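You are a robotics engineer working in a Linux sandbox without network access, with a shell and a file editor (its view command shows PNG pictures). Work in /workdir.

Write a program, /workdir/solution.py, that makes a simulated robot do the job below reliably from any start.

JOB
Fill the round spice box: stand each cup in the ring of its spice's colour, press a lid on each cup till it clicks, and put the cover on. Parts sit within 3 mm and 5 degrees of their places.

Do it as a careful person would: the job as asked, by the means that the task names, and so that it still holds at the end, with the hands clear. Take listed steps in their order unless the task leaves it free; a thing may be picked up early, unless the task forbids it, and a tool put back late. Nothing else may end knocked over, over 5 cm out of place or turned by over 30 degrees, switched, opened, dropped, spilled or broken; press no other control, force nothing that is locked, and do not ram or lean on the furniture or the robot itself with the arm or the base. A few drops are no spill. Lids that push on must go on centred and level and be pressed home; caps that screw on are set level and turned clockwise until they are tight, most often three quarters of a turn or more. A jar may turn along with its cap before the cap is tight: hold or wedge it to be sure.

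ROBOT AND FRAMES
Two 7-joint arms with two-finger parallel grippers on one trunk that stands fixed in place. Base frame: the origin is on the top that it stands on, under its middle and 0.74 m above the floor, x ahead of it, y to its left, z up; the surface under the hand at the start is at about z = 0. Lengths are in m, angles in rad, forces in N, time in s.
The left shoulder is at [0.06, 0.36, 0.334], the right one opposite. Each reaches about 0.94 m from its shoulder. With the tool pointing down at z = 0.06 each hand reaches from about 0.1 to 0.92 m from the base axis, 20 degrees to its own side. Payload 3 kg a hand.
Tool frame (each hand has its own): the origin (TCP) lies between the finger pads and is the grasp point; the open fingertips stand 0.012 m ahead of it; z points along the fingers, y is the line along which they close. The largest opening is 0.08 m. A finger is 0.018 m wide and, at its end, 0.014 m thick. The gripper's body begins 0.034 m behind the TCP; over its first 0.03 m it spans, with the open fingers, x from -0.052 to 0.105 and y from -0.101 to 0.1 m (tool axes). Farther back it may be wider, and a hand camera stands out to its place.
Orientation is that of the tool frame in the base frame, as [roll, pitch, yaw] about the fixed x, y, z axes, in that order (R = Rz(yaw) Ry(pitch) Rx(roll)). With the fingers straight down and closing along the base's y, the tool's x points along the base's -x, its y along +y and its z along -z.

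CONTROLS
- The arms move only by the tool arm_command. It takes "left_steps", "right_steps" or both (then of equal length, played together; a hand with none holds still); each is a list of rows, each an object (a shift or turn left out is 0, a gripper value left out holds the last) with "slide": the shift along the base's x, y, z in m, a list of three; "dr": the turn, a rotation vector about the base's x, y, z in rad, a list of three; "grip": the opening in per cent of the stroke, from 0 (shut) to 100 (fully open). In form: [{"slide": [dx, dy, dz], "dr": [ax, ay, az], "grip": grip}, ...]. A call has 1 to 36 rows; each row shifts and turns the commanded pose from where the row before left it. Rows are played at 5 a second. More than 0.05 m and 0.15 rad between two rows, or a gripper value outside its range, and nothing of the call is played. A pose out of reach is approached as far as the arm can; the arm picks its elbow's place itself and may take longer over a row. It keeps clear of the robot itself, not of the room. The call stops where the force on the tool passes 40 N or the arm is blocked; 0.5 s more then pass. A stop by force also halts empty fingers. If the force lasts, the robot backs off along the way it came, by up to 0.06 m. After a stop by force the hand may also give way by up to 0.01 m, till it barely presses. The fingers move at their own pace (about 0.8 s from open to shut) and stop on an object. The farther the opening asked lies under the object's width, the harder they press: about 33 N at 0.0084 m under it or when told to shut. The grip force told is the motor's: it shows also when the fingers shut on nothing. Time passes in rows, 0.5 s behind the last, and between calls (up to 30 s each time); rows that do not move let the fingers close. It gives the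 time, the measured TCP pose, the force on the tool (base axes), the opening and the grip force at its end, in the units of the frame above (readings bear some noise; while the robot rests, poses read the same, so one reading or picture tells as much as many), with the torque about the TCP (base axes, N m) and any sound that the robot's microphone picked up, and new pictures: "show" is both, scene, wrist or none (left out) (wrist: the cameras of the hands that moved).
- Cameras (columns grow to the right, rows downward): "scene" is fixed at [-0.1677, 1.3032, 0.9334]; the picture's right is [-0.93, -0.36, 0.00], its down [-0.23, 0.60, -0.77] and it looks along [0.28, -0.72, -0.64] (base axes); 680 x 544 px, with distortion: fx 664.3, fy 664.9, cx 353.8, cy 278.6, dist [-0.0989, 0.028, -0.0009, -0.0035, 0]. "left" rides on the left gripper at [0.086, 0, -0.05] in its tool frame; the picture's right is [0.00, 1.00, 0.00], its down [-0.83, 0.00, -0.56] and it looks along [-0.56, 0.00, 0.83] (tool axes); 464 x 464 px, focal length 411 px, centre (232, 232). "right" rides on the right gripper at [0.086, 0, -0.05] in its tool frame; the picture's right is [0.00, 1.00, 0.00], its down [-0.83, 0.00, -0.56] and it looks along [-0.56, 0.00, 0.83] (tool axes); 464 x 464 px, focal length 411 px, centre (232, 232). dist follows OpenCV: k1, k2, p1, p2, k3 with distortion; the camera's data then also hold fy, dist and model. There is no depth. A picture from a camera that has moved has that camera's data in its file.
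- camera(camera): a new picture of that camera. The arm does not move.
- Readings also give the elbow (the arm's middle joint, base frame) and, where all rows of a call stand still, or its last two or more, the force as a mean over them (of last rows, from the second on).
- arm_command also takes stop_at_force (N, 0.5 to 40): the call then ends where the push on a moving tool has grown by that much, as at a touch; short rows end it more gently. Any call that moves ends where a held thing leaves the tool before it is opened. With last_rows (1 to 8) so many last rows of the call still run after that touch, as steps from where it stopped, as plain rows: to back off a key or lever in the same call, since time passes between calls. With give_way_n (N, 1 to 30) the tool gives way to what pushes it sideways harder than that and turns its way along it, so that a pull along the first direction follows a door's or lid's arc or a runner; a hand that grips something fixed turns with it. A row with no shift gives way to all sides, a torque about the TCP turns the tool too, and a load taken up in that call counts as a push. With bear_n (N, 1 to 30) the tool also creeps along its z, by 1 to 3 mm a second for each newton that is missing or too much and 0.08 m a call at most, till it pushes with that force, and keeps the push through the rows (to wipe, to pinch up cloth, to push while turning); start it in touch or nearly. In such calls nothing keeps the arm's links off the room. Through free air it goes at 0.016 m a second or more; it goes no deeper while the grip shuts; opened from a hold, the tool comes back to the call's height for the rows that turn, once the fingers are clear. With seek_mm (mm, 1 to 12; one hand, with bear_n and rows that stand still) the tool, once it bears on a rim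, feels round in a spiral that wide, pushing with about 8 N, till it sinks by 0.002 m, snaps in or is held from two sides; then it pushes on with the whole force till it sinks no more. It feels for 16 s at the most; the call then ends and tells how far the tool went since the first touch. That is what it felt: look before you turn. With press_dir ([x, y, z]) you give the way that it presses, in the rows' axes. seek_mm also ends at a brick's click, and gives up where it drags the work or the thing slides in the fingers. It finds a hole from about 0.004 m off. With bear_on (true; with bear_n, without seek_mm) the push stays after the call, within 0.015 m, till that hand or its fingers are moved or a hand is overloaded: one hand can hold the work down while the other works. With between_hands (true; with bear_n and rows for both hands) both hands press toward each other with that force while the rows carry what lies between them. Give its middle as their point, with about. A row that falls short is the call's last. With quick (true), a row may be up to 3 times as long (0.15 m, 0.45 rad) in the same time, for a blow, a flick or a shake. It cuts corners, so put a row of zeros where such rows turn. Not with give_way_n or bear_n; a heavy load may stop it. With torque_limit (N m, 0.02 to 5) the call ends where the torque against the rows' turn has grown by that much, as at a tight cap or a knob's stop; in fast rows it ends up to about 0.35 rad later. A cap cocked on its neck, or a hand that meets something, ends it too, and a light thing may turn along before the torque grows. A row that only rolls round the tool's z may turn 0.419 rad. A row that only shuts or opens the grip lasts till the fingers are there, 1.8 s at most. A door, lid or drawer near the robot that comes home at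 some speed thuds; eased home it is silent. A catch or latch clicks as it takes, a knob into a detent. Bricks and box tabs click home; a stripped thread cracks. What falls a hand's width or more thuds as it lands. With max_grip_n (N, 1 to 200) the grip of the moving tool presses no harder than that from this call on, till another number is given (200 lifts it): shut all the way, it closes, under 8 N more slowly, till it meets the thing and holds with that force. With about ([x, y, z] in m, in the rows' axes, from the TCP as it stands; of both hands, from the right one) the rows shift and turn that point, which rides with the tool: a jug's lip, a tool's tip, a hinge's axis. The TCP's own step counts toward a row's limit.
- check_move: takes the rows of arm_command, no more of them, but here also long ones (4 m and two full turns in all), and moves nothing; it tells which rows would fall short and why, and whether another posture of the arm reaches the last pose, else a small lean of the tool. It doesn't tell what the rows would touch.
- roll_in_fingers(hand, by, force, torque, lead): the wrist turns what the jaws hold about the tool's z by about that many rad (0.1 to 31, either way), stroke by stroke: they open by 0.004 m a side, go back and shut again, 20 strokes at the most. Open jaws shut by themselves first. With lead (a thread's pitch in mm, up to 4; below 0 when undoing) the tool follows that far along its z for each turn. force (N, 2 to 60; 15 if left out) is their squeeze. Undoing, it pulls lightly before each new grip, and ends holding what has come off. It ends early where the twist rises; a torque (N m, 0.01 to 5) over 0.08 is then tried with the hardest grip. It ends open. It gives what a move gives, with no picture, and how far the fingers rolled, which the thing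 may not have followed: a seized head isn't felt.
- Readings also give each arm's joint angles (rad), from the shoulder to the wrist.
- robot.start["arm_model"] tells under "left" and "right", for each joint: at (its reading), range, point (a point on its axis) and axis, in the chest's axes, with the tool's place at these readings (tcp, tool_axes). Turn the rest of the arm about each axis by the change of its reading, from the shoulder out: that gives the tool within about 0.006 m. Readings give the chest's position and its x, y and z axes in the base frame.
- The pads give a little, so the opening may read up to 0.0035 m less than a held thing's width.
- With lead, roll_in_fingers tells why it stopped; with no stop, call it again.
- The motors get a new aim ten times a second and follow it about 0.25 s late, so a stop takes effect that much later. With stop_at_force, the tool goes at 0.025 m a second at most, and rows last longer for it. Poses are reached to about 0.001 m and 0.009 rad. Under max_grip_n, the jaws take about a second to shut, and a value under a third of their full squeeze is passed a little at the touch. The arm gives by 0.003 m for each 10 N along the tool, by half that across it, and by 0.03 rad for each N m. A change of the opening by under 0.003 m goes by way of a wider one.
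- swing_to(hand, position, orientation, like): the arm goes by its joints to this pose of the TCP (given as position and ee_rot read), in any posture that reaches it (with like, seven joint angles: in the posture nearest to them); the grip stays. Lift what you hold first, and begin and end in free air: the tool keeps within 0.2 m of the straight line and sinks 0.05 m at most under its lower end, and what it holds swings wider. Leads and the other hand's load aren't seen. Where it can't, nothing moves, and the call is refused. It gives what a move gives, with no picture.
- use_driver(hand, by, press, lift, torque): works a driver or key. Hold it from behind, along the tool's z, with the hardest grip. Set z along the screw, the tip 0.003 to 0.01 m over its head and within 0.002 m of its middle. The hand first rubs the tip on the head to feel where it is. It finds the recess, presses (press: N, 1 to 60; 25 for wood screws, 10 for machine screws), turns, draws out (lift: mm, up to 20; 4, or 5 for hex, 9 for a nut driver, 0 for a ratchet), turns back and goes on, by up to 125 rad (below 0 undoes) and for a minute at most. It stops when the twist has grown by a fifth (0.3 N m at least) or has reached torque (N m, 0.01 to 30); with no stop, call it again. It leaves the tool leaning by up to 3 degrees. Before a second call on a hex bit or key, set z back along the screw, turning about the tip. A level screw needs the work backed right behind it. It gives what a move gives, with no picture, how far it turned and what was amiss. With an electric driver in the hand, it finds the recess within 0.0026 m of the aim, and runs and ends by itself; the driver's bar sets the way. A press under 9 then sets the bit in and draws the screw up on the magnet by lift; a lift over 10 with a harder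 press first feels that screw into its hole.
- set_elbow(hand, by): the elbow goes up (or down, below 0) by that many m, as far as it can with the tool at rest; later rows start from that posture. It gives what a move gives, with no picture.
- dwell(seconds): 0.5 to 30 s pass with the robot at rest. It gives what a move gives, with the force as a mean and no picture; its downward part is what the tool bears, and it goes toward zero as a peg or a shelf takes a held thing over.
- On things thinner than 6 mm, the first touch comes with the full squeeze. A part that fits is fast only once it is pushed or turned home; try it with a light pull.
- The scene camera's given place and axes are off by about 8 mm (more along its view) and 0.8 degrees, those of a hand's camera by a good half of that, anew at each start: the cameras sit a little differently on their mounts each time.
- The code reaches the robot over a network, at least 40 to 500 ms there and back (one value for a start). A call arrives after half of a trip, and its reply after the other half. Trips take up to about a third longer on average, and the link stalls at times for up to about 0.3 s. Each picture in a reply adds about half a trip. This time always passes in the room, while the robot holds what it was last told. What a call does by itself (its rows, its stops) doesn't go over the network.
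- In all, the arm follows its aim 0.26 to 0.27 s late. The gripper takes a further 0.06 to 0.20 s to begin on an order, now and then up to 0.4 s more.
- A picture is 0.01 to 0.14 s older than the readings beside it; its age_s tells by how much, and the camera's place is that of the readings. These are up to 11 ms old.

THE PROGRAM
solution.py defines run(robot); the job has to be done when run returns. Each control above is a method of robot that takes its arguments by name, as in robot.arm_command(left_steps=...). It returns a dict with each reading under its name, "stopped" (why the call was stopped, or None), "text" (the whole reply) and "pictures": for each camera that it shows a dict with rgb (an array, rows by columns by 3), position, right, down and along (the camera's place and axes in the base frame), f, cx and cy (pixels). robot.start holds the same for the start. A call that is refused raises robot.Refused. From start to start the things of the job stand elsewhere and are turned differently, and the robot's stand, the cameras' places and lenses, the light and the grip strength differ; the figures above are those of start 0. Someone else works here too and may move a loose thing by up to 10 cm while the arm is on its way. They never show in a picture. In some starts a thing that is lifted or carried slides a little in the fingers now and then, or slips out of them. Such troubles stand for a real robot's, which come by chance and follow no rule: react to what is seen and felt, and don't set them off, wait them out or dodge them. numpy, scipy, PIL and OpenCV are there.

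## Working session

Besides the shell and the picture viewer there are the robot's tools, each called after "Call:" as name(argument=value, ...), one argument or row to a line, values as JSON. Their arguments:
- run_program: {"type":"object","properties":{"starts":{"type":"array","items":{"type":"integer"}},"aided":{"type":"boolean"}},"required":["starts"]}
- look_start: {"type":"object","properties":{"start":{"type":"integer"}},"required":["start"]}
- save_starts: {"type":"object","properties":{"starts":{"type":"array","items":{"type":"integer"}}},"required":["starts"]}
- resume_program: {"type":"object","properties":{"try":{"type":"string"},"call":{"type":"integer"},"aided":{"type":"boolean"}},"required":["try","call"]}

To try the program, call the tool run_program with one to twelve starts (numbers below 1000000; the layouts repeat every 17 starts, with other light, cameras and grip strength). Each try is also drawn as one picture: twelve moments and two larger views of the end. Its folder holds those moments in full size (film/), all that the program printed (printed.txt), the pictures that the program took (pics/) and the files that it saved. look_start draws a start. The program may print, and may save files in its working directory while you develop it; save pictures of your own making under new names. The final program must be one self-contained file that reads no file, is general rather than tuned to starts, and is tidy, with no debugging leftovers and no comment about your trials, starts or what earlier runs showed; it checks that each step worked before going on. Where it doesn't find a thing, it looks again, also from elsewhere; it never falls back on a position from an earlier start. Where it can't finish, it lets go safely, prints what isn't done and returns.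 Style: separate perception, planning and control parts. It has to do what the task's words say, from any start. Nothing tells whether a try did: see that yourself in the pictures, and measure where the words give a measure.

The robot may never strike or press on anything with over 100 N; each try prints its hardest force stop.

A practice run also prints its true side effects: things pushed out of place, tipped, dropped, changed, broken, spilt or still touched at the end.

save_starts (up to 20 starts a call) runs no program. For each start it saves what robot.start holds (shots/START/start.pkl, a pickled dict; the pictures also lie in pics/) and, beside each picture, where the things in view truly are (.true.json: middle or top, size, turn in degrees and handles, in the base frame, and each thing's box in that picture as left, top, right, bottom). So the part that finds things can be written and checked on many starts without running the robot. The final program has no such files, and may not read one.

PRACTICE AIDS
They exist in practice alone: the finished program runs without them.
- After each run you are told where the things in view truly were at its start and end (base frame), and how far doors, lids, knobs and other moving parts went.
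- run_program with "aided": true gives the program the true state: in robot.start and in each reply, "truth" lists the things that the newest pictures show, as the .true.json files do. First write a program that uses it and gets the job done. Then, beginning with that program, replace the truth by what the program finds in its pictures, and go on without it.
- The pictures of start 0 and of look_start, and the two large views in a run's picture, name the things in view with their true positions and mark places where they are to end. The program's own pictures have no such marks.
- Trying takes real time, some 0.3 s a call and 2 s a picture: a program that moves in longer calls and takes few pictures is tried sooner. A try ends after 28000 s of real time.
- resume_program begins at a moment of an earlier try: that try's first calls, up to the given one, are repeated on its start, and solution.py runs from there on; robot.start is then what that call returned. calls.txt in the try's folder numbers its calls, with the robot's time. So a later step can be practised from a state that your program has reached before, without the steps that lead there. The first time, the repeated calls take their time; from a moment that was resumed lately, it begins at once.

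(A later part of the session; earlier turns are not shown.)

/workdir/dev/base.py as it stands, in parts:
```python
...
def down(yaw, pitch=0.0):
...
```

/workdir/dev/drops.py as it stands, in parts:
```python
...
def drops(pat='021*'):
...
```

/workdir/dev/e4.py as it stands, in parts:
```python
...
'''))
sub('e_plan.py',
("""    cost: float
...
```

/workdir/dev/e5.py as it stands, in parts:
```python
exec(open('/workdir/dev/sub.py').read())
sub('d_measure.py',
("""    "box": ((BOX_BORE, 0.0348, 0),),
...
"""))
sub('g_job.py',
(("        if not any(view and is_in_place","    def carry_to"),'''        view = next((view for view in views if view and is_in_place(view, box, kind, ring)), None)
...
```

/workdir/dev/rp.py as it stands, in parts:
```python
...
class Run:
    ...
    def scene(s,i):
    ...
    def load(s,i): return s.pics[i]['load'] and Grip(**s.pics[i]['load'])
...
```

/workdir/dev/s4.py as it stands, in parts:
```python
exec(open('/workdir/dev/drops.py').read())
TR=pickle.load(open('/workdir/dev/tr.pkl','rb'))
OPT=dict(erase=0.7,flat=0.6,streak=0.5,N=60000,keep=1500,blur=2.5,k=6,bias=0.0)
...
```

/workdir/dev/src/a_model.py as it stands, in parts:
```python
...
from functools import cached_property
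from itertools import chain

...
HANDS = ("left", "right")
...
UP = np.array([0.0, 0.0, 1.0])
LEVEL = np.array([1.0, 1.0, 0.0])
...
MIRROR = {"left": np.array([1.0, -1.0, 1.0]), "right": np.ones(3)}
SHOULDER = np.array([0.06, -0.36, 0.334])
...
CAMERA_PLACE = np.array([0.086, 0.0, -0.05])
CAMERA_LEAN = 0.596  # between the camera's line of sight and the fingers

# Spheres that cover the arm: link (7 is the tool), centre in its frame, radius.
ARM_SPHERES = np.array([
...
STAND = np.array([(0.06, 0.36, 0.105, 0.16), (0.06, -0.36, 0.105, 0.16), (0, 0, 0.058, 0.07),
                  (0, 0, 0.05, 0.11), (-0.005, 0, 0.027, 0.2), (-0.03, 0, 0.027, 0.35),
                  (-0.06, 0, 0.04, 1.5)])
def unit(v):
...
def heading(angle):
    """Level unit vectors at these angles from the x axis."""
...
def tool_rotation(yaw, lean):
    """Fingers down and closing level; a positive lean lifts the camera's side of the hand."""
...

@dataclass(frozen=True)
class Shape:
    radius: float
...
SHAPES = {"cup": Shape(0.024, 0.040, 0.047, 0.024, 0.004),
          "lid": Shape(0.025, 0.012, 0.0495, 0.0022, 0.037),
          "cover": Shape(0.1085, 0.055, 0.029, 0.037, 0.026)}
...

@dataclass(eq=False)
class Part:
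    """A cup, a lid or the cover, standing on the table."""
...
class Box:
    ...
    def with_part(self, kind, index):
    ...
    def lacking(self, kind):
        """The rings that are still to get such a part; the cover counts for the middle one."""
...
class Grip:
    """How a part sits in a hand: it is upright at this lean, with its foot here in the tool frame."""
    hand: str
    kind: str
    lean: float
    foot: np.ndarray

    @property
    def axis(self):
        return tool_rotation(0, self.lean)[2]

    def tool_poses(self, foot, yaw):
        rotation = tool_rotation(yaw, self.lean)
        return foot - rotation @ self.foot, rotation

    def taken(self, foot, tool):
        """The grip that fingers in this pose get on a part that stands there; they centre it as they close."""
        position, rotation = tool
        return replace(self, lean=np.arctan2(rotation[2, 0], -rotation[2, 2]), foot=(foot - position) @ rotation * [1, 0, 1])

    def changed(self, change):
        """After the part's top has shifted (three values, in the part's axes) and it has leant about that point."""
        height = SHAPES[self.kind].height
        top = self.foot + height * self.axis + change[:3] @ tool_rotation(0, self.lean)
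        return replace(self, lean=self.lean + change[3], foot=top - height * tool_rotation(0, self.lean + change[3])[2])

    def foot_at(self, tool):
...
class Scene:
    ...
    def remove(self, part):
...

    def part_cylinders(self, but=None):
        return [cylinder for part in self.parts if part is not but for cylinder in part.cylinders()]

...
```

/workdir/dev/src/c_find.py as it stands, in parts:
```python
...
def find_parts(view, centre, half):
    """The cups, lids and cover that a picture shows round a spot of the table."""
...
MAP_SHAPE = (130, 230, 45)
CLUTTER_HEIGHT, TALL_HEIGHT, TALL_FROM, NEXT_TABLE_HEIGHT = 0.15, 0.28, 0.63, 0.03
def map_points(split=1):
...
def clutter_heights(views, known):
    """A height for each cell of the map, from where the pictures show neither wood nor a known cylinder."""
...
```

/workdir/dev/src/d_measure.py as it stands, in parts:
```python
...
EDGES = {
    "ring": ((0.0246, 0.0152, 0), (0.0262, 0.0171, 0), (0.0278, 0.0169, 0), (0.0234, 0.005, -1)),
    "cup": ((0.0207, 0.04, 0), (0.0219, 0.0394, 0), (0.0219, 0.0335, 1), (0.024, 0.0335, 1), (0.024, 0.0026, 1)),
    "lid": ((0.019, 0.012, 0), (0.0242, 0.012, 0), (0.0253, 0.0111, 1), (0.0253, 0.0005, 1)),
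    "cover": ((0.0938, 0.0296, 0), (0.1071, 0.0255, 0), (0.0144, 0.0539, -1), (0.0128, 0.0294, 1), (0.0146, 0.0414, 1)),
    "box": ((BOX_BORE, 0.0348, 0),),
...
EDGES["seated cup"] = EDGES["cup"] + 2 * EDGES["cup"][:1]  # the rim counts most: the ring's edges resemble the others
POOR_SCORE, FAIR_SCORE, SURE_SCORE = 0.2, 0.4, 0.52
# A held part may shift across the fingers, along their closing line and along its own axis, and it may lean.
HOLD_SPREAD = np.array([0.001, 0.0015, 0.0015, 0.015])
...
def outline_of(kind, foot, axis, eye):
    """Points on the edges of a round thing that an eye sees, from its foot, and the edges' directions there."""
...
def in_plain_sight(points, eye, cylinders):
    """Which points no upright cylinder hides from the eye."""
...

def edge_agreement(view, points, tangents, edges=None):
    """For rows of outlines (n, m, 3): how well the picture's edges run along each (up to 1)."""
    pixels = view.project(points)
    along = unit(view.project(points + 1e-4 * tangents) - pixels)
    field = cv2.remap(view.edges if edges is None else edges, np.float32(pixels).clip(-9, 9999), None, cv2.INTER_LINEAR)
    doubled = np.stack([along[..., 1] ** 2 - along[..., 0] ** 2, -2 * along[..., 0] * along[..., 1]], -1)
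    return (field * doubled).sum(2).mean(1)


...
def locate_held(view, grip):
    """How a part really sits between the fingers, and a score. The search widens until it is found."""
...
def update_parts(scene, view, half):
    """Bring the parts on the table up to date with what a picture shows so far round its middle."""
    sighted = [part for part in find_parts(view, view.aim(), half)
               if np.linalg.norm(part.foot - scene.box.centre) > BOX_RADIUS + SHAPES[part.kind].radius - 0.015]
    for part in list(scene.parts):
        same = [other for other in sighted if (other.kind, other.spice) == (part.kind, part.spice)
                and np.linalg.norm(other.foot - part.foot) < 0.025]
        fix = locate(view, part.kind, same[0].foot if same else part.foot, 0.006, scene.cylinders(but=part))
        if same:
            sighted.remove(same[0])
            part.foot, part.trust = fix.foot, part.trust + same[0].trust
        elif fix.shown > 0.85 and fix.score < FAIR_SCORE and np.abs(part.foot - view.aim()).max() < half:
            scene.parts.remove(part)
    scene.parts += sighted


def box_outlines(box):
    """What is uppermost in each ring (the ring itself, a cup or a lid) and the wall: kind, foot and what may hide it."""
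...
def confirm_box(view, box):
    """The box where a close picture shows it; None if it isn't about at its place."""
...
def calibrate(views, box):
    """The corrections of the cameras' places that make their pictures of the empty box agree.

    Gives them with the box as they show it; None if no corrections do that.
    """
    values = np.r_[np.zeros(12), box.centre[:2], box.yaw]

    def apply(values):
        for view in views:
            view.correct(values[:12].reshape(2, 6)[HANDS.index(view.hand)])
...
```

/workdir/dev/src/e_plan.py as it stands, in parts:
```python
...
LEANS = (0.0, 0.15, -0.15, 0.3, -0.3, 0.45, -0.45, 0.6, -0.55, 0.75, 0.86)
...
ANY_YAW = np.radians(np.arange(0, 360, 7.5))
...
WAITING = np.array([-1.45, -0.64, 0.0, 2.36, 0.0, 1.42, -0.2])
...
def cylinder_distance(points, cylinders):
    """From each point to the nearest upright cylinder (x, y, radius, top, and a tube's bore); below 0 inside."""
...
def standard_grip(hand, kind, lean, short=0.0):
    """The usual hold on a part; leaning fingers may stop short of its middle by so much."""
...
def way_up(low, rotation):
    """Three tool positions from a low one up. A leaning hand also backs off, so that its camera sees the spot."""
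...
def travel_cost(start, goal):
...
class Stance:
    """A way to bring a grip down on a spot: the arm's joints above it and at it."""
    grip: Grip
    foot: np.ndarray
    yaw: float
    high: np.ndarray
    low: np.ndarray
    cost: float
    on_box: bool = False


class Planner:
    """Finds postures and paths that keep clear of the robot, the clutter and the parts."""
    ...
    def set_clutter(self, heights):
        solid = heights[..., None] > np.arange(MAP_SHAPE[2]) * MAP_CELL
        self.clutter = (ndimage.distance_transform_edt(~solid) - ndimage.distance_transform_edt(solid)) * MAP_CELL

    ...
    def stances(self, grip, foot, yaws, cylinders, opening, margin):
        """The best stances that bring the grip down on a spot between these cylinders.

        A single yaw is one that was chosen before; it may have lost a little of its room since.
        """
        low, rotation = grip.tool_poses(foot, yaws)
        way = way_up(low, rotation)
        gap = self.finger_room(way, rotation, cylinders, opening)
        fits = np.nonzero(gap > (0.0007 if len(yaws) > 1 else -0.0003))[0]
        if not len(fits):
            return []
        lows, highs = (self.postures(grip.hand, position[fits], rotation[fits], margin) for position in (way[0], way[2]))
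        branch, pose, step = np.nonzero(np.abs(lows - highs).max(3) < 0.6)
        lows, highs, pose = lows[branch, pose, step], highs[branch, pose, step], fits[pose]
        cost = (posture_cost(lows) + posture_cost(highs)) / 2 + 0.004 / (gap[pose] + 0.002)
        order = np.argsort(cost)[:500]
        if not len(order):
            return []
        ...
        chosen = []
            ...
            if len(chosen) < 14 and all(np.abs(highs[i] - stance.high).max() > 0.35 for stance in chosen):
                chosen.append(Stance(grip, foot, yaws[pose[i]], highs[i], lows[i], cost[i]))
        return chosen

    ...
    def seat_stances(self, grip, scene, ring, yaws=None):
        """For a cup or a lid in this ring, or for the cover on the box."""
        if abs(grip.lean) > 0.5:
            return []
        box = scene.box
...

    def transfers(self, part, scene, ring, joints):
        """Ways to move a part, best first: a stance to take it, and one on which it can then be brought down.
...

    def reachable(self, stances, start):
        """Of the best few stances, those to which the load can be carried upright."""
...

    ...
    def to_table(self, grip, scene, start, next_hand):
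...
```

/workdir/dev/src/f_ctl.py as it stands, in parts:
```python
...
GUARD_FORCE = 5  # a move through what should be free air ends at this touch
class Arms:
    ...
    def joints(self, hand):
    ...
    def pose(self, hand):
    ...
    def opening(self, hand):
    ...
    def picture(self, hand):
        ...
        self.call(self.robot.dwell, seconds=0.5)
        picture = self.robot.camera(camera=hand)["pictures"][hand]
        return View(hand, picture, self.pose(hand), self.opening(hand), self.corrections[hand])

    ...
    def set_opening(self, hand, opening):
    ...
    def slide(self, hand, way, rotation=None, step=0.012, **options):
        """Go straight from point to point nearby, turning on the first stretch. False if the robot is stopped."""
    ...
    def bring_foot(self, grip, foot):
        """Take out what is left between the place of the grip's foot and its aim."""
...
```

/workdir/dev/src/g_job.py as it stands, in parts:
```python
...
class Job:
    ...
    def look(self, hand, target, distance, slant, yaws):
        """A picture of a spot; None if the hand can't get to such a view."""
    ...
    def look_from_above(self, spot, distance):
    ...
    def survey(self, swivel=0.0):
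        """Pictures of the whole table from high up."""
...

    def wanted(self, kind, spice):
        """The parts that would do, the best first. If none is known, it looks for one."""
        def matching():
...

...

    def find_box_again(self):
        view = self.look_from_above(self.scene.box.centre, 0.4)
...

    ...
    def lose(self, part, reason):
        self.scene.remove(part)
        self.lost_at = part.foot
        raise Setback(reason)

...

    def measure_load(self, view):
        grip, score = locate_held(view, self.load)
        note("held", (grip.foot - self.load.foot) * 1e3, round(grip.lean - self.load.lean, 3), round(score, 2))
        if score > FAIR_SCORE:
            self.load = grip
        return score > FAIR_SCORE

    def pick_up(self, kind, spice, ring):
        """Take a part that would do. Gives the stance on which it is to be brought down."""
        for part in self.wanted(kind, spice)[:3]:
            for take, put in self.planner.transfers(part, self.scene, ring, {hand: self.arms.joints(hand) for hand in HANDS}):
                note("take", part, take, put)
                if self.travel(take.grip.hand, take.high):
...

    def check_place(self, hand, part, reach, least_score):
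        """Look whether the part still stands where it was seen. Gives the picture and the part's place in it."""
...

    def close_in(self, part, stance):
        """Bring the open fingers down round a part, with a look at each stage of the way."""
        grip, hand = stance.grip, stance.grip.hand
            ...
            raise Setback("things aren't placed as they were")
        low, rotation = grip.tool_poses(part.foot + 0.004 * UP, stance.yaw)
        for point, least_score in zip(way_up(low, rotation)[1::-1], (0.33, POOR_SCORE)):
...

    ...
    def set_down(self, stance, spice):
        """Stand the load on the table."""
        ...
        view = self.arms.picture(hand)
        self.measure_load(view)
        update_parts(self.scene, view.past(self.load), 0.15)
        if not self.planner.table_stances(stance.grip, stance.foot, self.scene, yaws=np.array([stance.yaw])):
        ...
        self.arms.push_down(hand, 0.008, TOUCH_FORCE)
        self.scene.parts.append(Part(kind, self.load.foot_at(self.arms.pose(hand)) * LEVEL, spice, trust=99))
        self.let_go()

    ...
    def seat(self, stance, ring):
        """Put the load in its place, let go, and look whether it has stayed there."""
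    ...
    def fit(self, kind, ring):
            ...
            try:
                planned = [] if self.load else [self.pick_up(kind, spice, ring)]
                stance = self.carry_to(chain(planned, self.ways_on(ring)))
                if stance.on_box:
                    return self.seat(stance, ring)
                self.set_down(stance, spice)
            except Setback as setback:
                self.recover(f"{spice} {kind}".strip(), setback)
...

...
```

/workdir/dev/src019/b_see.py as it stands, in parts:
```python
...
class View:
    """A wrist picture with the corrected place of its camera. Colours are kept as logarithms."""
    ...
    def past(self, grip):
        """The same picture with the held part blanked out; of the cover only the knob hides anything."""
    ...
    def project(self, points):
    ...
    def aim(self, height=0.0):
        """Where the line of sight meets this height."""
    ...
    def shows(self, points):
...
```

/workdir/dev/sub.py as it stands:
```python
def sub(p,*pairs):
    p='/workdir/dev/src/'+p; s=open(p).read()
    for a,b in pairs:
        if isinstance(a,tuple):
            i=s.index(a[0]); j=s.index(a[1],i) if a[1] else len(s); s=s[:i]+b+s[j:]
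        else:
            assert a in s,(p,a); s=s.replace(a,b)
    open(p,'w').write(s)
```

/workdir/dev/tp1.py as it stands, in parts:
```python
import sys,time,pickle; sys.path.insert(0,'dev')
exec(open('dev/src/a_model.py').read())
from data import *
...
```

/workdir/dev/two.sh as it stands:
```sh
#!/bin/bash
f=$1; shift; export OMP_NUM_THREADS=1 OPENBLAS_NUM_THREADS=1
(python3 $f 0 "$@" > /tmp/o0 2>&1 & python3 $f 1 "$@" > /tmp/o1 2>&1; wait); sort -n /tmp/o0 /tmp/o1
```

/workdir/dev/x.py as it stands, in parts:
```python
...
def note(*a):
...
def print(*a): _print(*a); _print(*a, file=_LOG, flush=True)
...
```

```bash
cd /workdir/dev; cat > /tmp/t.py <<'E'
exec(open('/workdir/dev/sub.py').read())
sub('a_model.py',(("@dataclass(eq=False)\nclass Part:","@dataclass\nclass Box:"),'''def half_height(kind, cosine):
    """From a part's middle down to its lowest point, when its axis has this cosine with the vertical."""
    return SHAPES[kind].height / 2 * np.abs(cosine) + SHAPES[kind].radius * np.sqrt(1 - np.minimum(cosine ** 2, 1))


@dataclass(eq=False)
class Part:
    """A cup, a lid or the cover. It stands upright on the table unless it has fallen."""
    kind: str
    foot: np.ndarray
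    spice: str = ""
    trust: float = 0.0  # the scores of its sightings, summed
    fallen: bool = False
    axis: np.ndarray = field(default_factory=UP.copy)

    @property
    def middle(self):
        return self.foot + SHAPES[self.kind].height / 2 * self.axis

    def cylinders(self):
        shape, (x, y, z) = SHAPES[self.kind], self.middle
        if self.kind == "cover" and not self.fallen:
            return [(x, y, shape.radius, 0.03), (x, y, 0.015, shape.height)]
        return [(x, y, shape.radius + 0.005 * self.fallen, z + half_height(self.kind, self.axis[2]))]


'''))
s=open('/workdir/dev/src/d_measure.py').read()
s+='''

# The edges of a part however it lies: as in EDGES, and the range in which they show, as the
# sine of the eye's elevation over the part's own level.
FALLEN_EDGES = {
    "cup": ((0.0207, 0.04, 0, 0.1, 1), (0.024, 0.0335, 1, 0.3, 1), (0.024, 0.0026, 1, 0.1, 1), (0.0219, 0.0394, 1, -0.8, 0.1),
            (0.0218, 0, 0, -0.7, 0.1), (0.024, 0.0026, 0, -1, -0.6), (0.024, 0.0335, 1, -1, -0.6)),
    "lid": ((0.019, 0.012, 0, 0.1, 1), (0.025, 0.0115, -1, 0.1, 1), (0.025, 0.0115, 1, -1, 1), (0.0253, 0.0005, 1, -1, 1),
            (0.0253, 0.0005, -1, -1, 0), (0.019, 0.011, 0, -1, -0.75)),
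    "cover": tuple((*edge, -1, 1) for edge in EDGES["cover"]),
}


def edge_table(kind, count):
    """Points from a part's foot (y towards the eye), the edge's direction at each, and the range in which it shows."""
    shape, angles = SHAPES[kind], (np.arange(count) + 0.5) * 2 * np.pi / count
    rows = [(*(radius * heading(angle) + height * UP), *heading(angle + np.pi / 2), *shows)
            for radius, height, half, *shows in FALLEN_EDGES[kind] for angle in angles if half * np.sin(angle) >= 0]
    flanks = np.linspace(0, 0.85 * shape.height, round(count * shape.height / 0.13) + 2)[1:-1] if kind != "cover" else []
    rows += [(*(shape.radius * heading(angle) + height * UP), *UP, -0.9, 0.9) for height in flanks for angle in (0.1, np.pi - 0.1)]
    return np.array(rows)


def pose_agreement(view, edges, kind, table, middles, axes):
    """How well the picture's edges suit a part in each of these poses."""
    sight = unit(view.position - middles)
    across, elevation = unit(np.cross(axes, sight + 1e-9)), (sight * axes).sum(1, keepdims=True)
    frames = np.stack([across, np.cross(across, axes), axes], 1)
    points = middles[:, None] + (table[:, :3] - SHAPES[kind].height / 2 * UP) @ frames
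    return edge_agreement(view, points, table[:, 3:6] @ frames, edges, (elevation >= table[:, 6]) & (elevation <= table[:, 7]))


def unexplained_edges(view, scene):
    """The picture's edges, with those of the known things toned down."""
    weight = np.ones(view.edges.shape[:2], np.float32)
    for kind, foot, around in box_outlines(scene.box) + [(part.kind, part.foot, []) for part in scene.parts]:
        points = foot + outline_of(kind, foot, UP, view.position)[0]
        for pixel in view.project(points[in_plain_sight(points, view.position, around)]).clip(-9, 9999):
            cv2.circle(weight, pixel.round().astype(int).tolist(), 2, 0.3, -1)
    return view.edges * weight[..., None]


class FallenPartSearch:
    """Finds a part that may lie any way round: many random poses, of which the best climb to better ones."""

    def __init__(self, views, scene, kind):
        self.views, self.scene, self.kind, self.random = views, scene, kind, np.random.default_rng(0)
        self.cylinders = scene.box.cylinders() + scene.part_cylinders()

    def plausibility(self, middles, axes):
        """Below 0 for a part that would be sunk in the table or in other things; a little less when upside down."""
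        sunk = np.maximum(half_height(self.kind, axes[:, 2]) - middles[:, 2],
                          min(SHAPES[self.kind].height / 2, 0.02) - 0.002 - cylinder_distance(middles, self.cylinders))
        return 0.03 * np.minimum(axes[:, 2], 0) - 100 * np.clip(sunk - 0.002, 0, None)

    def scores(self, middles, axes, pictures, table):
        batches = np.array_split(np.arange(len(axes)), len(axes) // 1000 + 1)
        return self.plausibility(middles, axes) + np.concatenate([
            np.mean([pose_agreement(view, edges, self.kind, table, middles[batch], axes[batch])
                     for view, edges in zip(self.views, pictures)], 0) for batch in batches])

    def guesses(self, spot, reach, count):
        axes = unit(self.random.normal(0, 1, (count, 3)) + self.random.choice([0, 0, 0, 4], (count, 1)) * UP
                    + 8 * (self.kind == "cover") * UP)
        middles = spot * LEVEL + self.random.uniform(-reach, reach, (count, 3)) * LEVEL
        raised = 0.055 * (cylinder_distance(middles, self.scene.cylinders()) < 0.015) * self.random.random(count) ** 1.5
        middles[:, 2] = half_height(self.kind, axes[:, 2]) + raised
        possible = self.plausibility(middles, axes) > -0.1
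        return middles[possible], axes[possible]

    def climb(self, middles, axes, pictures, table, keep, spreads):
        """The best so many of these poses, each bettered by random steps of these sizes (mm), the best first."""
        scores = self.scores(middles, axes, pictures, table)
        poses = np.c_[middles, axes, scores][np.argsort(-scores)[:keep]]
        for spread in np.repeat(spreads, 6):
            steps = self.random.normal(0, spread / 1000, (2, len(poses), 3))
            middles, axes = poses[:, :3] + steps[0], unit(poses[:, 3:6] + steps[1] / SHAPES[self.kind].radius)
            trials = np.c_[middles, axes, self.scores(middles, axes, pictures, table)]
            poses = np.where(trials[:, 6:] > poses[:, 6:], trials, poses)
        poses = poses[np.argsort(-poses[:, 6])]
        return poses[:, :3], poses[:, 3:6], poses[0, 6]

    def find(self, spot, reach, spice=""):
        """The likeliest such part round the spot; its trust is how well the pictures agree with it."""
        sharp = [unexplained_edges(view, self.scene) for view in self.views]
        soft = [2 * cv2.GaussianBlur(edges, (0, 0), 2.5) for edges in sharp]
        mixed = [(a + b) / 2 for a, b in zip(sharp, soft)]
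        middles, axes = self.guesses(spot, reach, 300000)
        middles, axes, _ = self.climb(middles, axes, soft, edge_table(self.kind, 12), 3000, (4, 3, 2.5, 2))
        middles, axes, _ = self.climb(middles, axes, mixed, edge_table(self.kind, 18), 500, (2, 2, 1.5, 1.5, 1))
        middles, axes, novelty = self.climb(middles, axes, sharp, edge_table(self.kind, 36), 50, (1.5, 1, 0.7, 0.5))
        middles, axes, score = self.climb(np.tile(middles[0], (40, 1)), np.outer((1, -1) * 20, axes[0]),
                                          [view.edges for view in self.views], edge_table(self.kind, 60), 40, (2, 1, 1, 0.5, 0.3, 0.2))
        self.novelty = novelty
        return Part(self.kind, middles[0] - SHAPES[self.kind].height / 2 * axes[0], spice, score, True, axes[0])
'''
open('/workdir/dev/src/d_measure.py','w').write(s)
sub('d_measure.py',(("def edge_agreement(","@dataclass\nclass Fix"),'''def edge_agreement(view, points, tangents, edges=None, counted=None):
    """For rows of outlines (n, m, 3): how well the picture's edges run along each (up to 1)."""
    pixels = view.project(points)
    x, y = np.moveaxis(view.project(points + 1e-4 * tangents) - pixels, -1, 0)
    field = cv2.remap(view.edges if edges is None else edges, np.float32(pixels).clip(-9, 9999), None, cv2.INTER_LINEAR)
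    return np.average((field[..., 0] * (y * y - x * x) - field[..., 1] * 2 * x * y) / (x * x + y * y + 1e-12), 1, counted)


'''))
E
python3 /tmp/t.py
cat > s5.py <<'E'
exec(open('/workdir/dev/drops.py').read())
TR=pickle.load(open('/workdir/dev/tr.pkl','rb'))
for a in sys.argv[2:]: exec(a)
DS=[dict(D,R=None,S=D['R'].scene(D['pics'][0]),V=[D['R'].view(i) for i in D['pics'][:3]] if n%2==int(sys.argv[1]) else None) for n,D in enumerate(drops())]
for n,D in enumerate(DS):
    t=D['t']; S=D['S']; views=D['V']
    if not views or n in (44,45): continue
    F=FallenPartSearch(views,S,D['kind']); others=[m for m,E in enumerate(DS[:n]) if E['run']==D['run'] and E['mode']!='table']
    for m in others: F.cylinders.append((*TR[m][0][:2],0.008,TR[m][0][2]+0.005))
    inbox=np.linalg.norm((t['centre']-S.box.centre)[:2])<0.15
    t0=time.time(); p=F.find(S.box.centre if inbox else np.array(t['centre'])+0.01,0.15 if inbox else 0.06)
    e=np.linalg.norm(p.middle-t['centre']); ang=np.degrees(np.arccos((p.axis@TR[n][1]).clip(-1,1)))
    hit=any(np.linalg.norm(p.middle-TR[m][0])<0.01 for m in others)
    if not(e<.002 and ang<5) or n in(1,2,13,14,3) or p.trust<.42 or F.novelty<.33: print(n,'ok ' if e<.003 and ang<8 else 'oth' if hit else 'BAD',D['kind'],f"{time.time()-t0:.0f}s sc {p.trust:.2f} nov {F.novelty:.2f} e {e*1e3:.1f} tilt {np.degrees(np.arccos(p.axis[2])):.0f}/{t['tilt']}",flush=True)
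E
./two.sh s5.py
```

```text
1 ok  cup 14s sc 0.58 nov 0.33 e 0.6 tilt 1/0
2 ok  cup 14s sc 0.49 nov 0.37 e 1.6 tilt 89/93
3 ok  cup 18s sc 0.61 nov 0.59 e 0.9 tilt 179/180
6 ok  cup 20s sc 0.46 nov 0.33 e 0.7 tilt 98/102
8 BAD cup 18s sc 0.40 nov 0.29 e 2.8 tilt 177/0
9 ok  cup 20s sc 0.50 nov 0.30 e 2.8 tilt 6/0
10 BAD lid 17s sc 0.33 nov 0.29 e 74.0 tilt 83/64
11 ok  lid 15s sc 0.44 nov 0.40 e 1.9 tilt 27/29
12 BAD lid 18s sc 0.27 nov 0.27 e 194.8 tilt 71/87
13 ok  lid 18s sc 0.65 nov 0.49 e 0.9 tilt 9/8
14 ok  lid 17s sc 0.69 nov 0.69 e 1.4 tilt 2/0
19 ok  cup 22s sc 0.55 nov 0.32 e 1.7 tilt 4/0
21 BAD cup 23s sc 0.53 nov 0.40 e 58.2 tilt 87/59
23 ok  cup 22s sc 0.56 nov 0.33 e 1.4 tilt 2/0
26 BAD lid 19s sc 0.27 nov 0.25 e 135.7 tilt 73/104
28 BAD lid 19s sc 0.56 nov 0.45 e 2.5 tilt 10/0
29 ok  cup 20s sc 0.52 nov 0.30 e 0.8 tilt 92/92
30 ok  cup 21s sc 0.55 nov 0.29 e 1.4 tilt 2/0
32 BAD cup 20s sc 0.23 nov 0.22 e 61.3 tilt 65/145
33 BAD cup 22s sc 0.51 nov 0.41 e 3.3 tilt 179/0
35 ok  cup 22s sc 0.52 nov 0.32 e 0.8 tilt 1/0
42 ok  cup 22s sc 0.46 nov 0.30 e 1.1 tilt 1/0
43 ok  cup 22s sc 0.47 nov 0.30 e 0.4 tilt 93/94
47 BAD lid 20s sc 0.34 nov 0.34 e 126.5 tilt 43/101
```

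```bash
cd /workdir/dev; cat > /tmp/t.py <<'E'
exec(open('/workdir/dev/sub.py').read())
sub('d_measure.py',(("    def find(self, spot, reach",None),'''    def polish(self, middle, axis):
        """The exact pose near this one, either way up or on a seat close by, by all edges; and its score."""
        seats = [self.scene.box.seat(self.kind, ring) + SHAPES[self.kind].height / 2 * UP for ring in self.scene.box.lacking(self.kind)]
        starts = [(middle, axis), (middle, -axis)] + [(seat, UP) for seat in seats if np.linalg.norm(seat - middle) < 0.012]
        middles, axes = np.repeat(starts, 30, 0).transpose(1, 0, 2)
        middles, axes, score = self.climb(middles, axes, [view.edges for view in self.views], edge_table(self.kind, 60),
                                          len(axes), (2, 1.5, 1, 1, 0.5, 0.3, 0.2))
        return Part(self.kind, middles[0] - SHAPES[self.kind].height / 2 * axes[0], "", score, True, axes[0])

    def find(self, spot, reach):
        """The likeliest such part round the spot. Its trust counts the edges that nothing else explains most."""
        sharp = [unexplained_edges(view, self.scene) for view in self.views]
        soft = [2 * cv2.GaussianBlur(edges, (0, 0), 2.5) for edges in sharp]
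        mixed = [(a + b) / 2 for a, b in zip(sharp, soft)]
        middles, axes = self.guesses(spot, reach, 300000)
        middles, axes, _ = self.climb(middles, axes, soft, edge_table(self.kind, 12), 3000, (4, 3, 2.5, 2))
        middles, axes, _ = self.climb(middles, axes, mixed, edge_table(self.kind, 18), 500, (2, 2, 1.5, 1.5, 1))
        middles, axes, score = self.climb(middles, axes, sharp, edge_table(self.kind, 36), 50, (1.5, 1, 0.7, 0.5))
        part = self.polish(middles[0], axes[0])
        self.novelty = score
        return replace(part, trust=(part.trust + score) / 2)
'''),("0.03 * np.minimum(axes[:, 2], 0)","0.05 * np.minimum(axes[:, 2], 0)"))
E
python3 /tmp/t.py
cat > s6.py <<'E'
exec(open('/workdir/dev/drops.py').read())
TR=pickle.load(open('/workdir/dev/tr.pkl','rb'))
for a in sys.argv[2:]: exec(a)
sel=(8,33,9,28,10,12,26,47,17,42,14,15,16,3,4)
for n,D in enumerate(drops()):
    if n not in sel or sel.index(n)%2!=int(sys.argv[1]): continue
    t=D['t']; S=D['R'].scene(D['pics'][0]); views=[D['R'].view(i) for i in D['pics'][:3]]
    F=FallenPartSearch(views,S,D['kind'])
    if n in (3,4): print(n,[[(p.kind,p.spice,p.foot,round(p.trust,2)) for p in find_parts(v,np.array(t['centre']),0.05)] for v in views]); continue
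    if n in (14,15,16):
        p=F.find(S.box.centre,0.09); print(n,'negative',p.trust,F.novelty,p.middle-S.box.centre,p.axis); continue
    if n in (10,12,26,47): 
        q=F.polish(*TR[n][:2]); print(n,'true',q.trust,q.middle-t['centre'],q.axis); continue
    t0=time.time(); p=F.find(np.array(t['centre']),0.05)
    e=np.linalg.norm(p.middle-t['centre']); ang=np.degrees(np.arccos((p.axis@TR[n][1]).clip(-1,1)))
    print(n,'ok ' if e<.003 and ang<8 else 'BAD',D['kind'],f"{time.time()-t0:.0f}s sc {p.trust:.2f} nov {F.novelty:.2f} e {(p.middle-t['centre'])*1e3} tilt {np.degrees(np.arccos(p.axis[2])):.0f}/{t['tilt']}",flush=True)
if sys.argv[1]=='0':
  for r in ('021_start0','021_start4','021_start7'):
    R=Run(r); S=R.scene(26); S.box=replace(S.box,filled=frozenset()); c=R.pics[26]['corr']
    ids=[i for i in range(12,24) if R.pics[i]['hand']==R.pics[26]['hand']][:3]; F=FallenPartSearch([R.view(i,c) for i in ids],S,'cup'); p=F.find(S.box.centre,0.15); print(99,'empty box',p.trust,F.novelty,p.middle-S.box.centre,p.axis)
E
./two.sh s6.py
```

```text
3 [[('cup', 'salt', array([0.525, 0.261, 0.   ]), 0.75)], [('cup', 'salt', array([0.52 , 0.259, 0.   ]), 0.51)], []]
4 [[('cup', 'salt', array([0.515, 0.358, 0.   ]), 0.57)], [('cup', 'salt', array([0.515, 0.365, 0.   ]), 0.49)], [('cup', 'salt', array([0.514, 0.354, 0.   ]), 0.6)]]
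8 ok  cup 22s sc 0.38 nov 0.29 e [-0.668 -0.402 -1.277] tilt 1/0
9 BAD cup 20s sc 0.39 nov 0.32 e [56.132 31.028 -1.509] tilt 2/0
10 true 0.2159641259823542 [-0.    -0.001 -0.001] [ 0.897 -0.003  0.441]
12 true 0.4506685917377123 [-0.  0. -0.] [-0.518 -0.855  0.035]
14 negative 0.26512315225348493 0.2590663582312569 [0.093 0.027 0.024] [-0.957 -0.291 -0.001]
15 negative 0.27971014345318135 0.2693097156735113 [-0.099  0.     0.024] [-0.923  0.014  0.383]
16 negative 0.31084153231423395 0.3032912389346541 [0.105 0.082 0.012] [0.049 0.038 0.998]
17 ok  lid 10s sc 0.54 nov 0.48 e [-0.456  0.364  0.476] tilt 6/6
26 true 0.4757894608785977 [ 0.    -0.001  0.   ] [ 0.396 -0.893 -0.213]
28 BAD lid 15s sc 0.51 nov 0.46 e [-0.183 -0.616  2.438] tilt 8/0
33 BAD cup 20s sc 0.46 nov 0.42 e [-0.389  0.443 -3.994] tilt 180/0
42 BAD cup 15s sc 0.43 nov 0.39 e [-58.355  16.98   39.161] tilt 2/0
47 true 0.4395230124114249 [-0.    -0.    -0.001] [-0.12   0.977 -0.178]
99 empty box 0.2811321573584382 0.21772425335453005 [ 0.001 -0.     0.023] [ 0.049 -0.083  0.995]
99 empty box 0.32594560897714586 0.2533771156591893 [-0.001 -0.     0.023] [-0.128 -0.075  0.989]
99 empty box 0.33394074839888177 0.25649918859459503 [-0.056 -0.032  0.027] [ 0.155  0.01  -0.988]
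```

```bash
cd /workdir/dev; cat > /tmp/t.py <<'E'
exec(open('/workdir/dev/sub.py').read())
sub('a_model.py',("from itertools import chain","from itertools import chain, product"),
("""    lean: float
    foot: np.ndarray

    @property""","""    lean: float
    foot: np.ndarray
    askew: float = 0.0  # by so much a fallen part leans even then

    @property"""),
(("    def taken(self, foot, tool):","    def changed("),'''    def taken(self, part, tool):
        """The grip that fingers in this pose get on a part; they centre it as they close."""
        shape, (position, rotation) = SHAPES[part.kind], tool
        x, _, z = part.axis @ rotation
        true_lean = (np.arctan2(x, -z) + 2.9) % (2 * np.pi) - 2.9
        lean = np.clip(true_lean, *RIGHTING_LEANS) if part.fallen else true_lean
        below = half_height(part.kind, np.cos(true_lean - lean)) * tool_rotation(0, lean)[2]
        return replace(self, lean=lean, foot=(part.middle - position) @ rotation * [1, 0, 1] - below, askew=abs(true_lean - lean))

'''),
("        shape, (position, rotation) = SHAPES[part.kind], tool\n","        position, rotation = tool\n"),
("CAMERA_LEAN = 0.596  # between the camera's line of sight and the fingers\n","CAMERA_LEAN = 0.596  # between the camera's line of sight and the fingers\nRIGHTING_LEANS = (-0.5, 0.8)  # the hand leans no farther to stand a fallen part up\n"),
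('''    def part_cylinders(self, but=None):''','''    def matching(self, kind, spice):
        """The parts of this kind and spice, the surest first."""
        return sorted((part for part in self.parts if (part.kind, part.spice) == (kind, spice)), key=lambda part: -part.trust)

    def forget_doubles(self):
        """There is one cup of each spice; a second one is something else that looks like it."""
        for ring, spice in enumerate(self.box.spices):
            for part in self.matching("cup", spice)[ring not in self.box.filled:]:
                self.remove(part)

    def part_cylinders(self, but=None):'''))
sub('d_measure.py',("        self.novelty = score\n",""),
("    for part in list(scene.parts):\n        same","    sighted = [part for part in sighted if all(np.linalg.norm((part.foot - other.middle)[:2]) > 0.03 for other in scene.parts if other.fallen)]\n    for part in [part for part in scene.parts if not part.fallen]:\n        same"),
("POOR_SCORE, FAIR_SCORE, SURE_SCORE = 0.2, 0.4, 0.52","POOR_SCORE, FAIR_SCORE, SURE_SCORE = 0.2, 0.4, 0.52\nFALLEN_SCORE = 0.35"))
s=open('/workdir/dev/src/d_measure.py').read()
s+='''

def seat_taken_by(part, box, clicked):
    """The ring in which a fallen part has come to sit as it should; None if there is none."""
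    for ring in box.lacking(part.kind):
        off = part.foot - box.seat(part.kind, ring)
        belongs = part.kind != "cup" or part.spice == box.spices[ring]
        height, tilt = {"cup": (0.003, 0.15), "lid": (0.004, 0.2) if clicked else (0.0015, 0.06), "cover": (0.002, 0.018)}[part.kind]
        if belongs and np.linalg.norm(off[:2]) < 0.005 and off[2] < height and part.axis[2] > np.cos(tilt):
            return ring
    return None
'''
open('/workdir/dev/src/d_measure.py','w').write(s)
s=open('/workdir/dev/src/c_find.py').read()
s+='''

def new_spots(heights, before):
    """Where things of a part's size have turned up on the map, the largest first."""
    labels, count = ndimage.label((heights > NEXT_TABLE_HEIGHT) & ~ndimage.binary_dilation(before > 0))
    blobs = sorted((map_points()[labels == label + 1] for label in range(count)), key=len, reverse=True)
    return [blob.mean(0) for blob in blobs if len(blob) > 8]
'''
open('/workdir/dev/src/c_find.py','w').write(s)
sub('e_plan.py',("    cost: float\n    on_box","    opening: float\n    cost: float\n    on_box"),
("highs[i], lows[i], cost[i]))","highs[i], lows[i], opening, cost[i]))"),
("        solid = heights[..., None]","        self.heights, solid = heights, heights[..., None]"),
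("        if abs(grip.lean) > 0.5:","        if abs(grip.lean) > 0.5 or grip.askew:"),
("    def reachable(self, stances, start):",'''    def rescues(self, part, scene, joints):
        """Ways to take a fallen part as it lies and to stand it on the table, as upright as a hand can turn it."""
        shape, upright = SHAPES[part.kind], part.axis[2]
        pads = shape.grip_height + 0.005
        foot = part.middle + (pads - shape.height / 2) * upright * part.axis - pads * UP
        yaws = ANY_YAW[np.abs(heading(ANY_YAW + np.pi / 2) @ part.axis) < 0.2]
        cylinders, options = scene.part_cylinders(but=part) + scene.box.cylinders(), []
        for hand, lean, higher in product(HANDS, LEANS, np.arange(0, 0.011 * np.sqrt(1.01 - upright ** 2), 0.0045)):
            for half in np.array_split(yaws, 2):
                grip = standard_grip(hand, part.kind, lean)
                for take in self.stances(grip, foot + higher * UP, half, cylinders, shape.grip_width + 0.008, 0.03)[:4]:
                    held = grip.taken(part, grip.tool_poses(take.foot, take.yaw))
                    cost = take.cost + travel_cost(joints[hand], take.high) + 8 * held.askew + 3 * held.lean ** 2 + 60 * higher
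                    options.append((cost, take, held))
        for _, take, held in sorted(options, key=lambda option: option[0])[:24]:
            put = next(self.to_table(held, scene, take.high, held.hand), None)
            if put:
                yield take, put

    def reachable(self, stances, start):'''))
sub('f_ctl.py',("""        picture = self.robot.camera(camera=hand)["pictures"][hand]
        return View(hand, picture, self.pose(hand), self.opening(hand), self.corrections[hand])""",
"""        picture = self.robot.camera(camera=hand)["pictures"][hand]
        return View(hand, picture, self.pose(hand), self.opening(hand), self.corrections[hand])"""))
sub('g_job.py',(("    def wanted(self, kind, spice):","    def find_box_again"),'''    def look_round(self, spot, distance):
        """Pictures of a spot from above and from up to three sides."""
        hands = sorted(HANDS, key=lambda hand: np.linalg.norm(spot - SHOULDER * MIRROR[hand]))
        views = [self.look_from_above(spot, distance)]
        for yaw in (1.05, -1.05, np.pi):
            looks = (self.look(hand, spot, distance, slant, yaw + np.linspace(-0.7, 0.7, 5)) for slant in (0.6, 0.35) for hand in hands)
            views.append(next(filter(None, looks), None))
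        return [view for view in views if view]

    def look_for_fallen(self, kind, spice, spots):
        """Search the box and these spots for a part that lies any way round."""
        found = []
        for spot, reach in [(self.scene.box.centre, 0.15)] + [(spot, 0.06) for spot in spots]:
            views = self.look_round(spot + 0.025 * UP, 0.42 if kind == "cover" else 0.28)
            if len(views) > 1:
                self.scene.box = confirm_box(views[0], self.scene.box) or self.scene.box
                found.append(replace(FallenPartSearch(views, self.scene, kind).find(spot, reach), spice=spice))
                note("fallen?", found[-1], found[-1].middle, found[-1].axis, found[-1].trust)
        part = max(found, key=lambda part: part.trust, default=None)
        if part and part.trust > FALLEN_SCORE:
            ring = seat_taken_by(part, self.scene.box, self.arms.clicks)
            if ring is None:
                self.scene.parts.append(replace(part, trust=99))
            else:
                self.scene.box = self.scene.box.with_part(kind, ring)

    def search(self, kind, spice):
        """Look for a part that is missing: where it was last, then all over the table, then among fallen things."""
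        def is_missing():
            return len(self.scene.matching(kind, spice)) < (len(self.scene.box.lacking(kind)) if kind == "lid" else 1)

        view, self.lost_at = self.lost_at is not None and self.look_from_above(self.lost_at * LEVEL, 0.4), None
        if view:
            update_parts(self.scene, view, 0.25)
            note("looked", *[p for p in self.scene.parts if np.linalg.norm(p.foot - view.aim()) < 0.15])
        if is_missing():
            views = self.survey(self.planner.random.choice([0.0, 0.2]))
            self.scene.parts = [part for part in self.scene.parts if (part.kind, part.fallen) != (kind, True)]
            for view in views:
                update_parts(self.scene, view, 0.33)
            self.scene.forget_doubles()
            if is_missing():
                heights = clutter_heights(views, self.scene.cylinders() + list(STAND))
                note("new spots", *new_spots(heights, self.planner.heights))
                self.look_for_fallen(kind, spice, new_spots(heights, self.planner.heights)[:2])

'''),
(("        for part in self.wanted(kind, spice)[:3]:","                note(\"take\""),'''        joints = {hand: self.arms.joints(hand) for hand in HANDS}
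        for part in self.scene.matching(kind, spice)[:3]:
            for take, put in (self.planner.rescues(part, self.scene, joints) if part.fallen
                              else self.planner.transfers(part, self.scene, ring, joints)):
'''),
(("        low, rotation = grip.tool_poses(part.foot + 0.004 * UP, stance.yaw)","        self.scene.remove(part)\n        self.arms.slide"),'''        self.descend(part, replace(stance, foot=part.foot))

    def descend(self, part, stance):
        """Bring the open fingers down round a part, with a look at each stage of the way if it stands upright."""
        hand = stance.grip.hand
        low, rotation = stance.grip.tool_poses(stance.foot + 0.004 * UP, stance.yaw)
        for point, least_score in zip(way_up(low, rotation)[1::-1], (0.33, POOR_SCORE)):
            if not self.arms.slide(hand, [point], rotation, stop_at_force=GUARD_FORCE):
                self.lose(part, "the fingers met something on the way down")
            if not part.fallen:
                self.check_place(hand, part, 0.002, least_score)
        self.arms.bring_foot(stance.grip, stance.foot)
        note("at grasp", (stance.grip.foot_at(self.arms.pose(hand)) - stance.foot) * 1e3)

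    def grasp(self, part, stance):
        hand = stance.grip.hand
        self.arms.set_opening(hand, stance.opening)
        self.descend(part, stance if part.fallen else self.lined_up(part, stance))
        self.arms.set_opening(hand, 0)
        note("closed", self.arms.opening(hand))
        if abs(self.arms.opening(hand) - SHAPES[part.kind].grip_width) > (0.004 if part.fallen else 0.003):
            self.arms.set_opening(hand, stance.opening)
            self.lose(part, "the fingers didn't close on it")
        self.load, self.arms.clicks = stance.grip.taken(part, self.arms.pose(hand)), 0
'''),
("        self.descend(part, replace(stance, foot=part.foot))\n","        return replace(stance, foot=part.foot)\n"),
('''    def close_in(self, part, stance):
        """Bring the open fingers down round a part, with a look at each stage of the way."""''','''    def lined_up(self, part, stance):
        """The stance moved to where a picture from above the part shows it."""'''),
("""        self.measure_load(view)
        update_parts(self.scene, view.past(self.load), 0.15)""","""        self.measure_load(view)
        update_parts(self.scene, view.past(self.load), 0.15)"""),
(("    def measure_load(self, view):","    def pick_up"),'''    def measure_load(self, view):
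        if not self.load.askew:
            grip, score = locate_held(view, self.load)
            note("held", (grip.foot - self.load.foot) * 1e3, round(grip.lean - self.load.lean, 3), round(score, 2))
            self.load = grip if score > FAIR_SCORE else self.load

'''),
("""        self.scene.parts.append(Part(kind, self.load.foot_at(self.arms.pose(hand)) * LEVEL, spice, trust=99))
""","""        foot = self.load.foot_at(self.arms.pose(hand)) * LEVEL
        if self.load.askew:
            self.lost_at = foot
        else:
            self.scene.parts.append(Part(kind, foot, spice, trust=99))
"""),
("""            try:
                planned = []""","""            try:
                if not self.load and (self.lost_at is not None or not self.scene.matching(kind, spice)):
                    self.search(kind, spice)
                if ring not in self.scene.box.lacking(kind):
                    return
                planned = []"""),
("""                if stance.on_box:
                    return self.seat(stance, ring)
                self.set_down(stance, spice)
""","""                if stance.on_box:
                    return self.seat(stance, ring)
                self.set_down(stance, spice)
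"""))
E
python3 /tmp/t.py
cat > s7.py <<'E'
exec(open('/workdir/dev/drops.py').read())
TR=pickle.load(open('/workdir/dev/tr.pkl','rb'))
P=Planner(); h=np.zeros(MAP_SHAPE[:2]); h[93:]=TALL_HEIGHT; P.set_clutter(h)
for n,D in enumerate(drops()):
    if n%2!=int(sys.argv[1]) or n in (1,8,9,19,23,30,35,42,44,45,14,15,16,10): continue
    S=D['R'].scene(D['pics'][0]); c,a,_=TR[n]; k=D['kind']; p=Part(k,c-SHAPES[k].height/2*a,D['spice'],99,True,a); S.parts.append(p)
    t0=time.time(); r=next(P.rescues(p,S,{h:WAITING for h in HANDS}),None)
    print(n,k,D['t']['tilt'],f'{time.time()-t0:.0f}s',r and f"{r[0].grip.hand} lean {r[0].grip.lean} z {r[0].foot[2]+SHAPES[k].grip_height-c[2]:.4f} -> {r[1].grip.lean:.2f} askew {r[1].grip.askew:.2f} at {r[1].foot}",flush=True)
E
./two.sh s7.py
```

```text
0 cup 29 1s right lean 0.3 z 0.0018 -> 0.80 askew 0.01 at [0.2 0.2 0. ]
2 cup 93 2s left lean 0.86 z -0.0005 -> -0.50 askew 0.26 at [0.5  0.24 0.  ]
3 cup 180 3s left lean 0.86 z 0.0040 -> -0.50 askew 1.79 at [0.52 0.14 0.  ]
4 cup 164 3s left lean 0.86 z 0.0034 -> -0.50 askew 1.59 at [0.5  0.24 0.  ]
5 cup 105 2s left lean 0.86 z -0.0044 -> -0.50 askew 0.46 at [ 0.36 -0.2   0.  ]
6 cup 102 2s right lean -0.55 z -0.0046 -> 0.80 askew 0.43 at [ 0.52 -0.04  0.  ]
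7 cup 60 2s left lean 0.86 z -0.0027 -> -0.17 askew 0.00 at [ 0.52 -0.04  0.  ]
11 lid 29 1s left lean 0.6 z 0.0004 -> 0.11 askew 0.00 at [ 0.34 -0.04  0.  ]
12 lid 87 2s left lean 0.86 z -0.0005 -> -0.50 askew 0.16 at [ 0.24 -0.02  0.  ]
13 lid 8 2s right lean -0.3 z -0.0038 -> -0.14 askew 0.00 at [0.5  0.04 0.  ]
17 lid 6 1s right lean -0.55 z -0.0038 -> -0.49 askew 0.00 at [0.28 0.26 0.  ]
18 cup 0 3s right lean 0.0 z 0.0040 -> 0.01 askew 0.00 at [0.52 0.06 0.  ]
20 cup 0 4s left lean 0.0 z 0.0040 -> -0.00 askew 0.00 at [0.52 0.06 0.  ]
21 cup 59 3s left lean -0.45 z -0.0026 -> 0.58 askew 0.00 at [0.52 0.06 0.  ]
22 cup 147 3s right lean 0.86 z 0.0013 -> -0.50 askew 1.21 at [0.5  0.08 0.  ]
24 cup 90 2s right lean 0.86 z -0.0050 -> -0.50 askew 0.21 at [0.26 0.16 0.  ]
25 lid 135 1s left lean 0.75 z 0.0001 -> -0.50 askew 1.09 at [0.5  0.44 0.  ]
26 lid 104 1s None
27 lid 52 2s left lean 0.86 z -0.0045 -> -0.04 askew 0.00 at [0.36 0.1  0.  ]
28 lid 0 1s right lean -0.45 z -0.0038 -> -0.45 askew 0.00 at [0.42 0.16 0.  ]
29 cup 92 1s right lean -0.55 z -0.0005 -> 0.80 askew 0.26 at [0.5  0.06 0.  ]
31 cup 22 1s right lean -0.3 z 0.0028 -> 0.06 askew 0.00 at [0.5  0.06 0.  ]
32 cup 145 2s right lean 0.15 z 0.0009 -> -0.50 askew 1.87 at [0.22 0.2  0.  ]
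33 cup 0 3s right lean 0.0 z 0.0040 -> -0.00 askew 0.00 at [0.22 0.2  0.  ]
34 cup 33 2s left lean 0.6 z 0.0013 -> 0.02 askew 0.00 at [ 0.18 -0.18  0.  ]
36 cup 81 0s None
37 cup 112 2s left lean 0.86 z -0.0038 -> -0.50 askew 0.58 at [ 0.26 -0.24  0.  ]
38 cup 18 1s right lean 0.45 z 0.0031 -> 0.13 askew 0.00 at [ 0.46 -0.22  0.  ]
39 cup 79 1s right lean -0.55 z -0.0047 -> 0.80 askew 0.02 at [0.5  0.14 0.  ]
40 cup 21 1s right lean 0.15 z 0.0028 -> -0.23 askew 0.00 at [0.3  0.06 0.  ]
41 cup 0 2s right lean -0.15 z 0.0040 -> -0.16 askew 0.00 at [0.5  0.14 0.  ]
43 cup 94 0s None
46 lid 7 2s right lean 0.15 z -0.0038 -> 0.03 askew 0.00 at [0.52 0.   0.  ]
47 lid 101 1s None
48 lid 5 2s left lean -0.15 z -0.0038 -> -0.05 askew 0.00 at [ 0.2 -0.2  0. ]
49 lid 15 2s left lean 0.15 z -0.0039 -> -0.05 askew 0.00 at [ 0.16 -0.14  0.  ]
```

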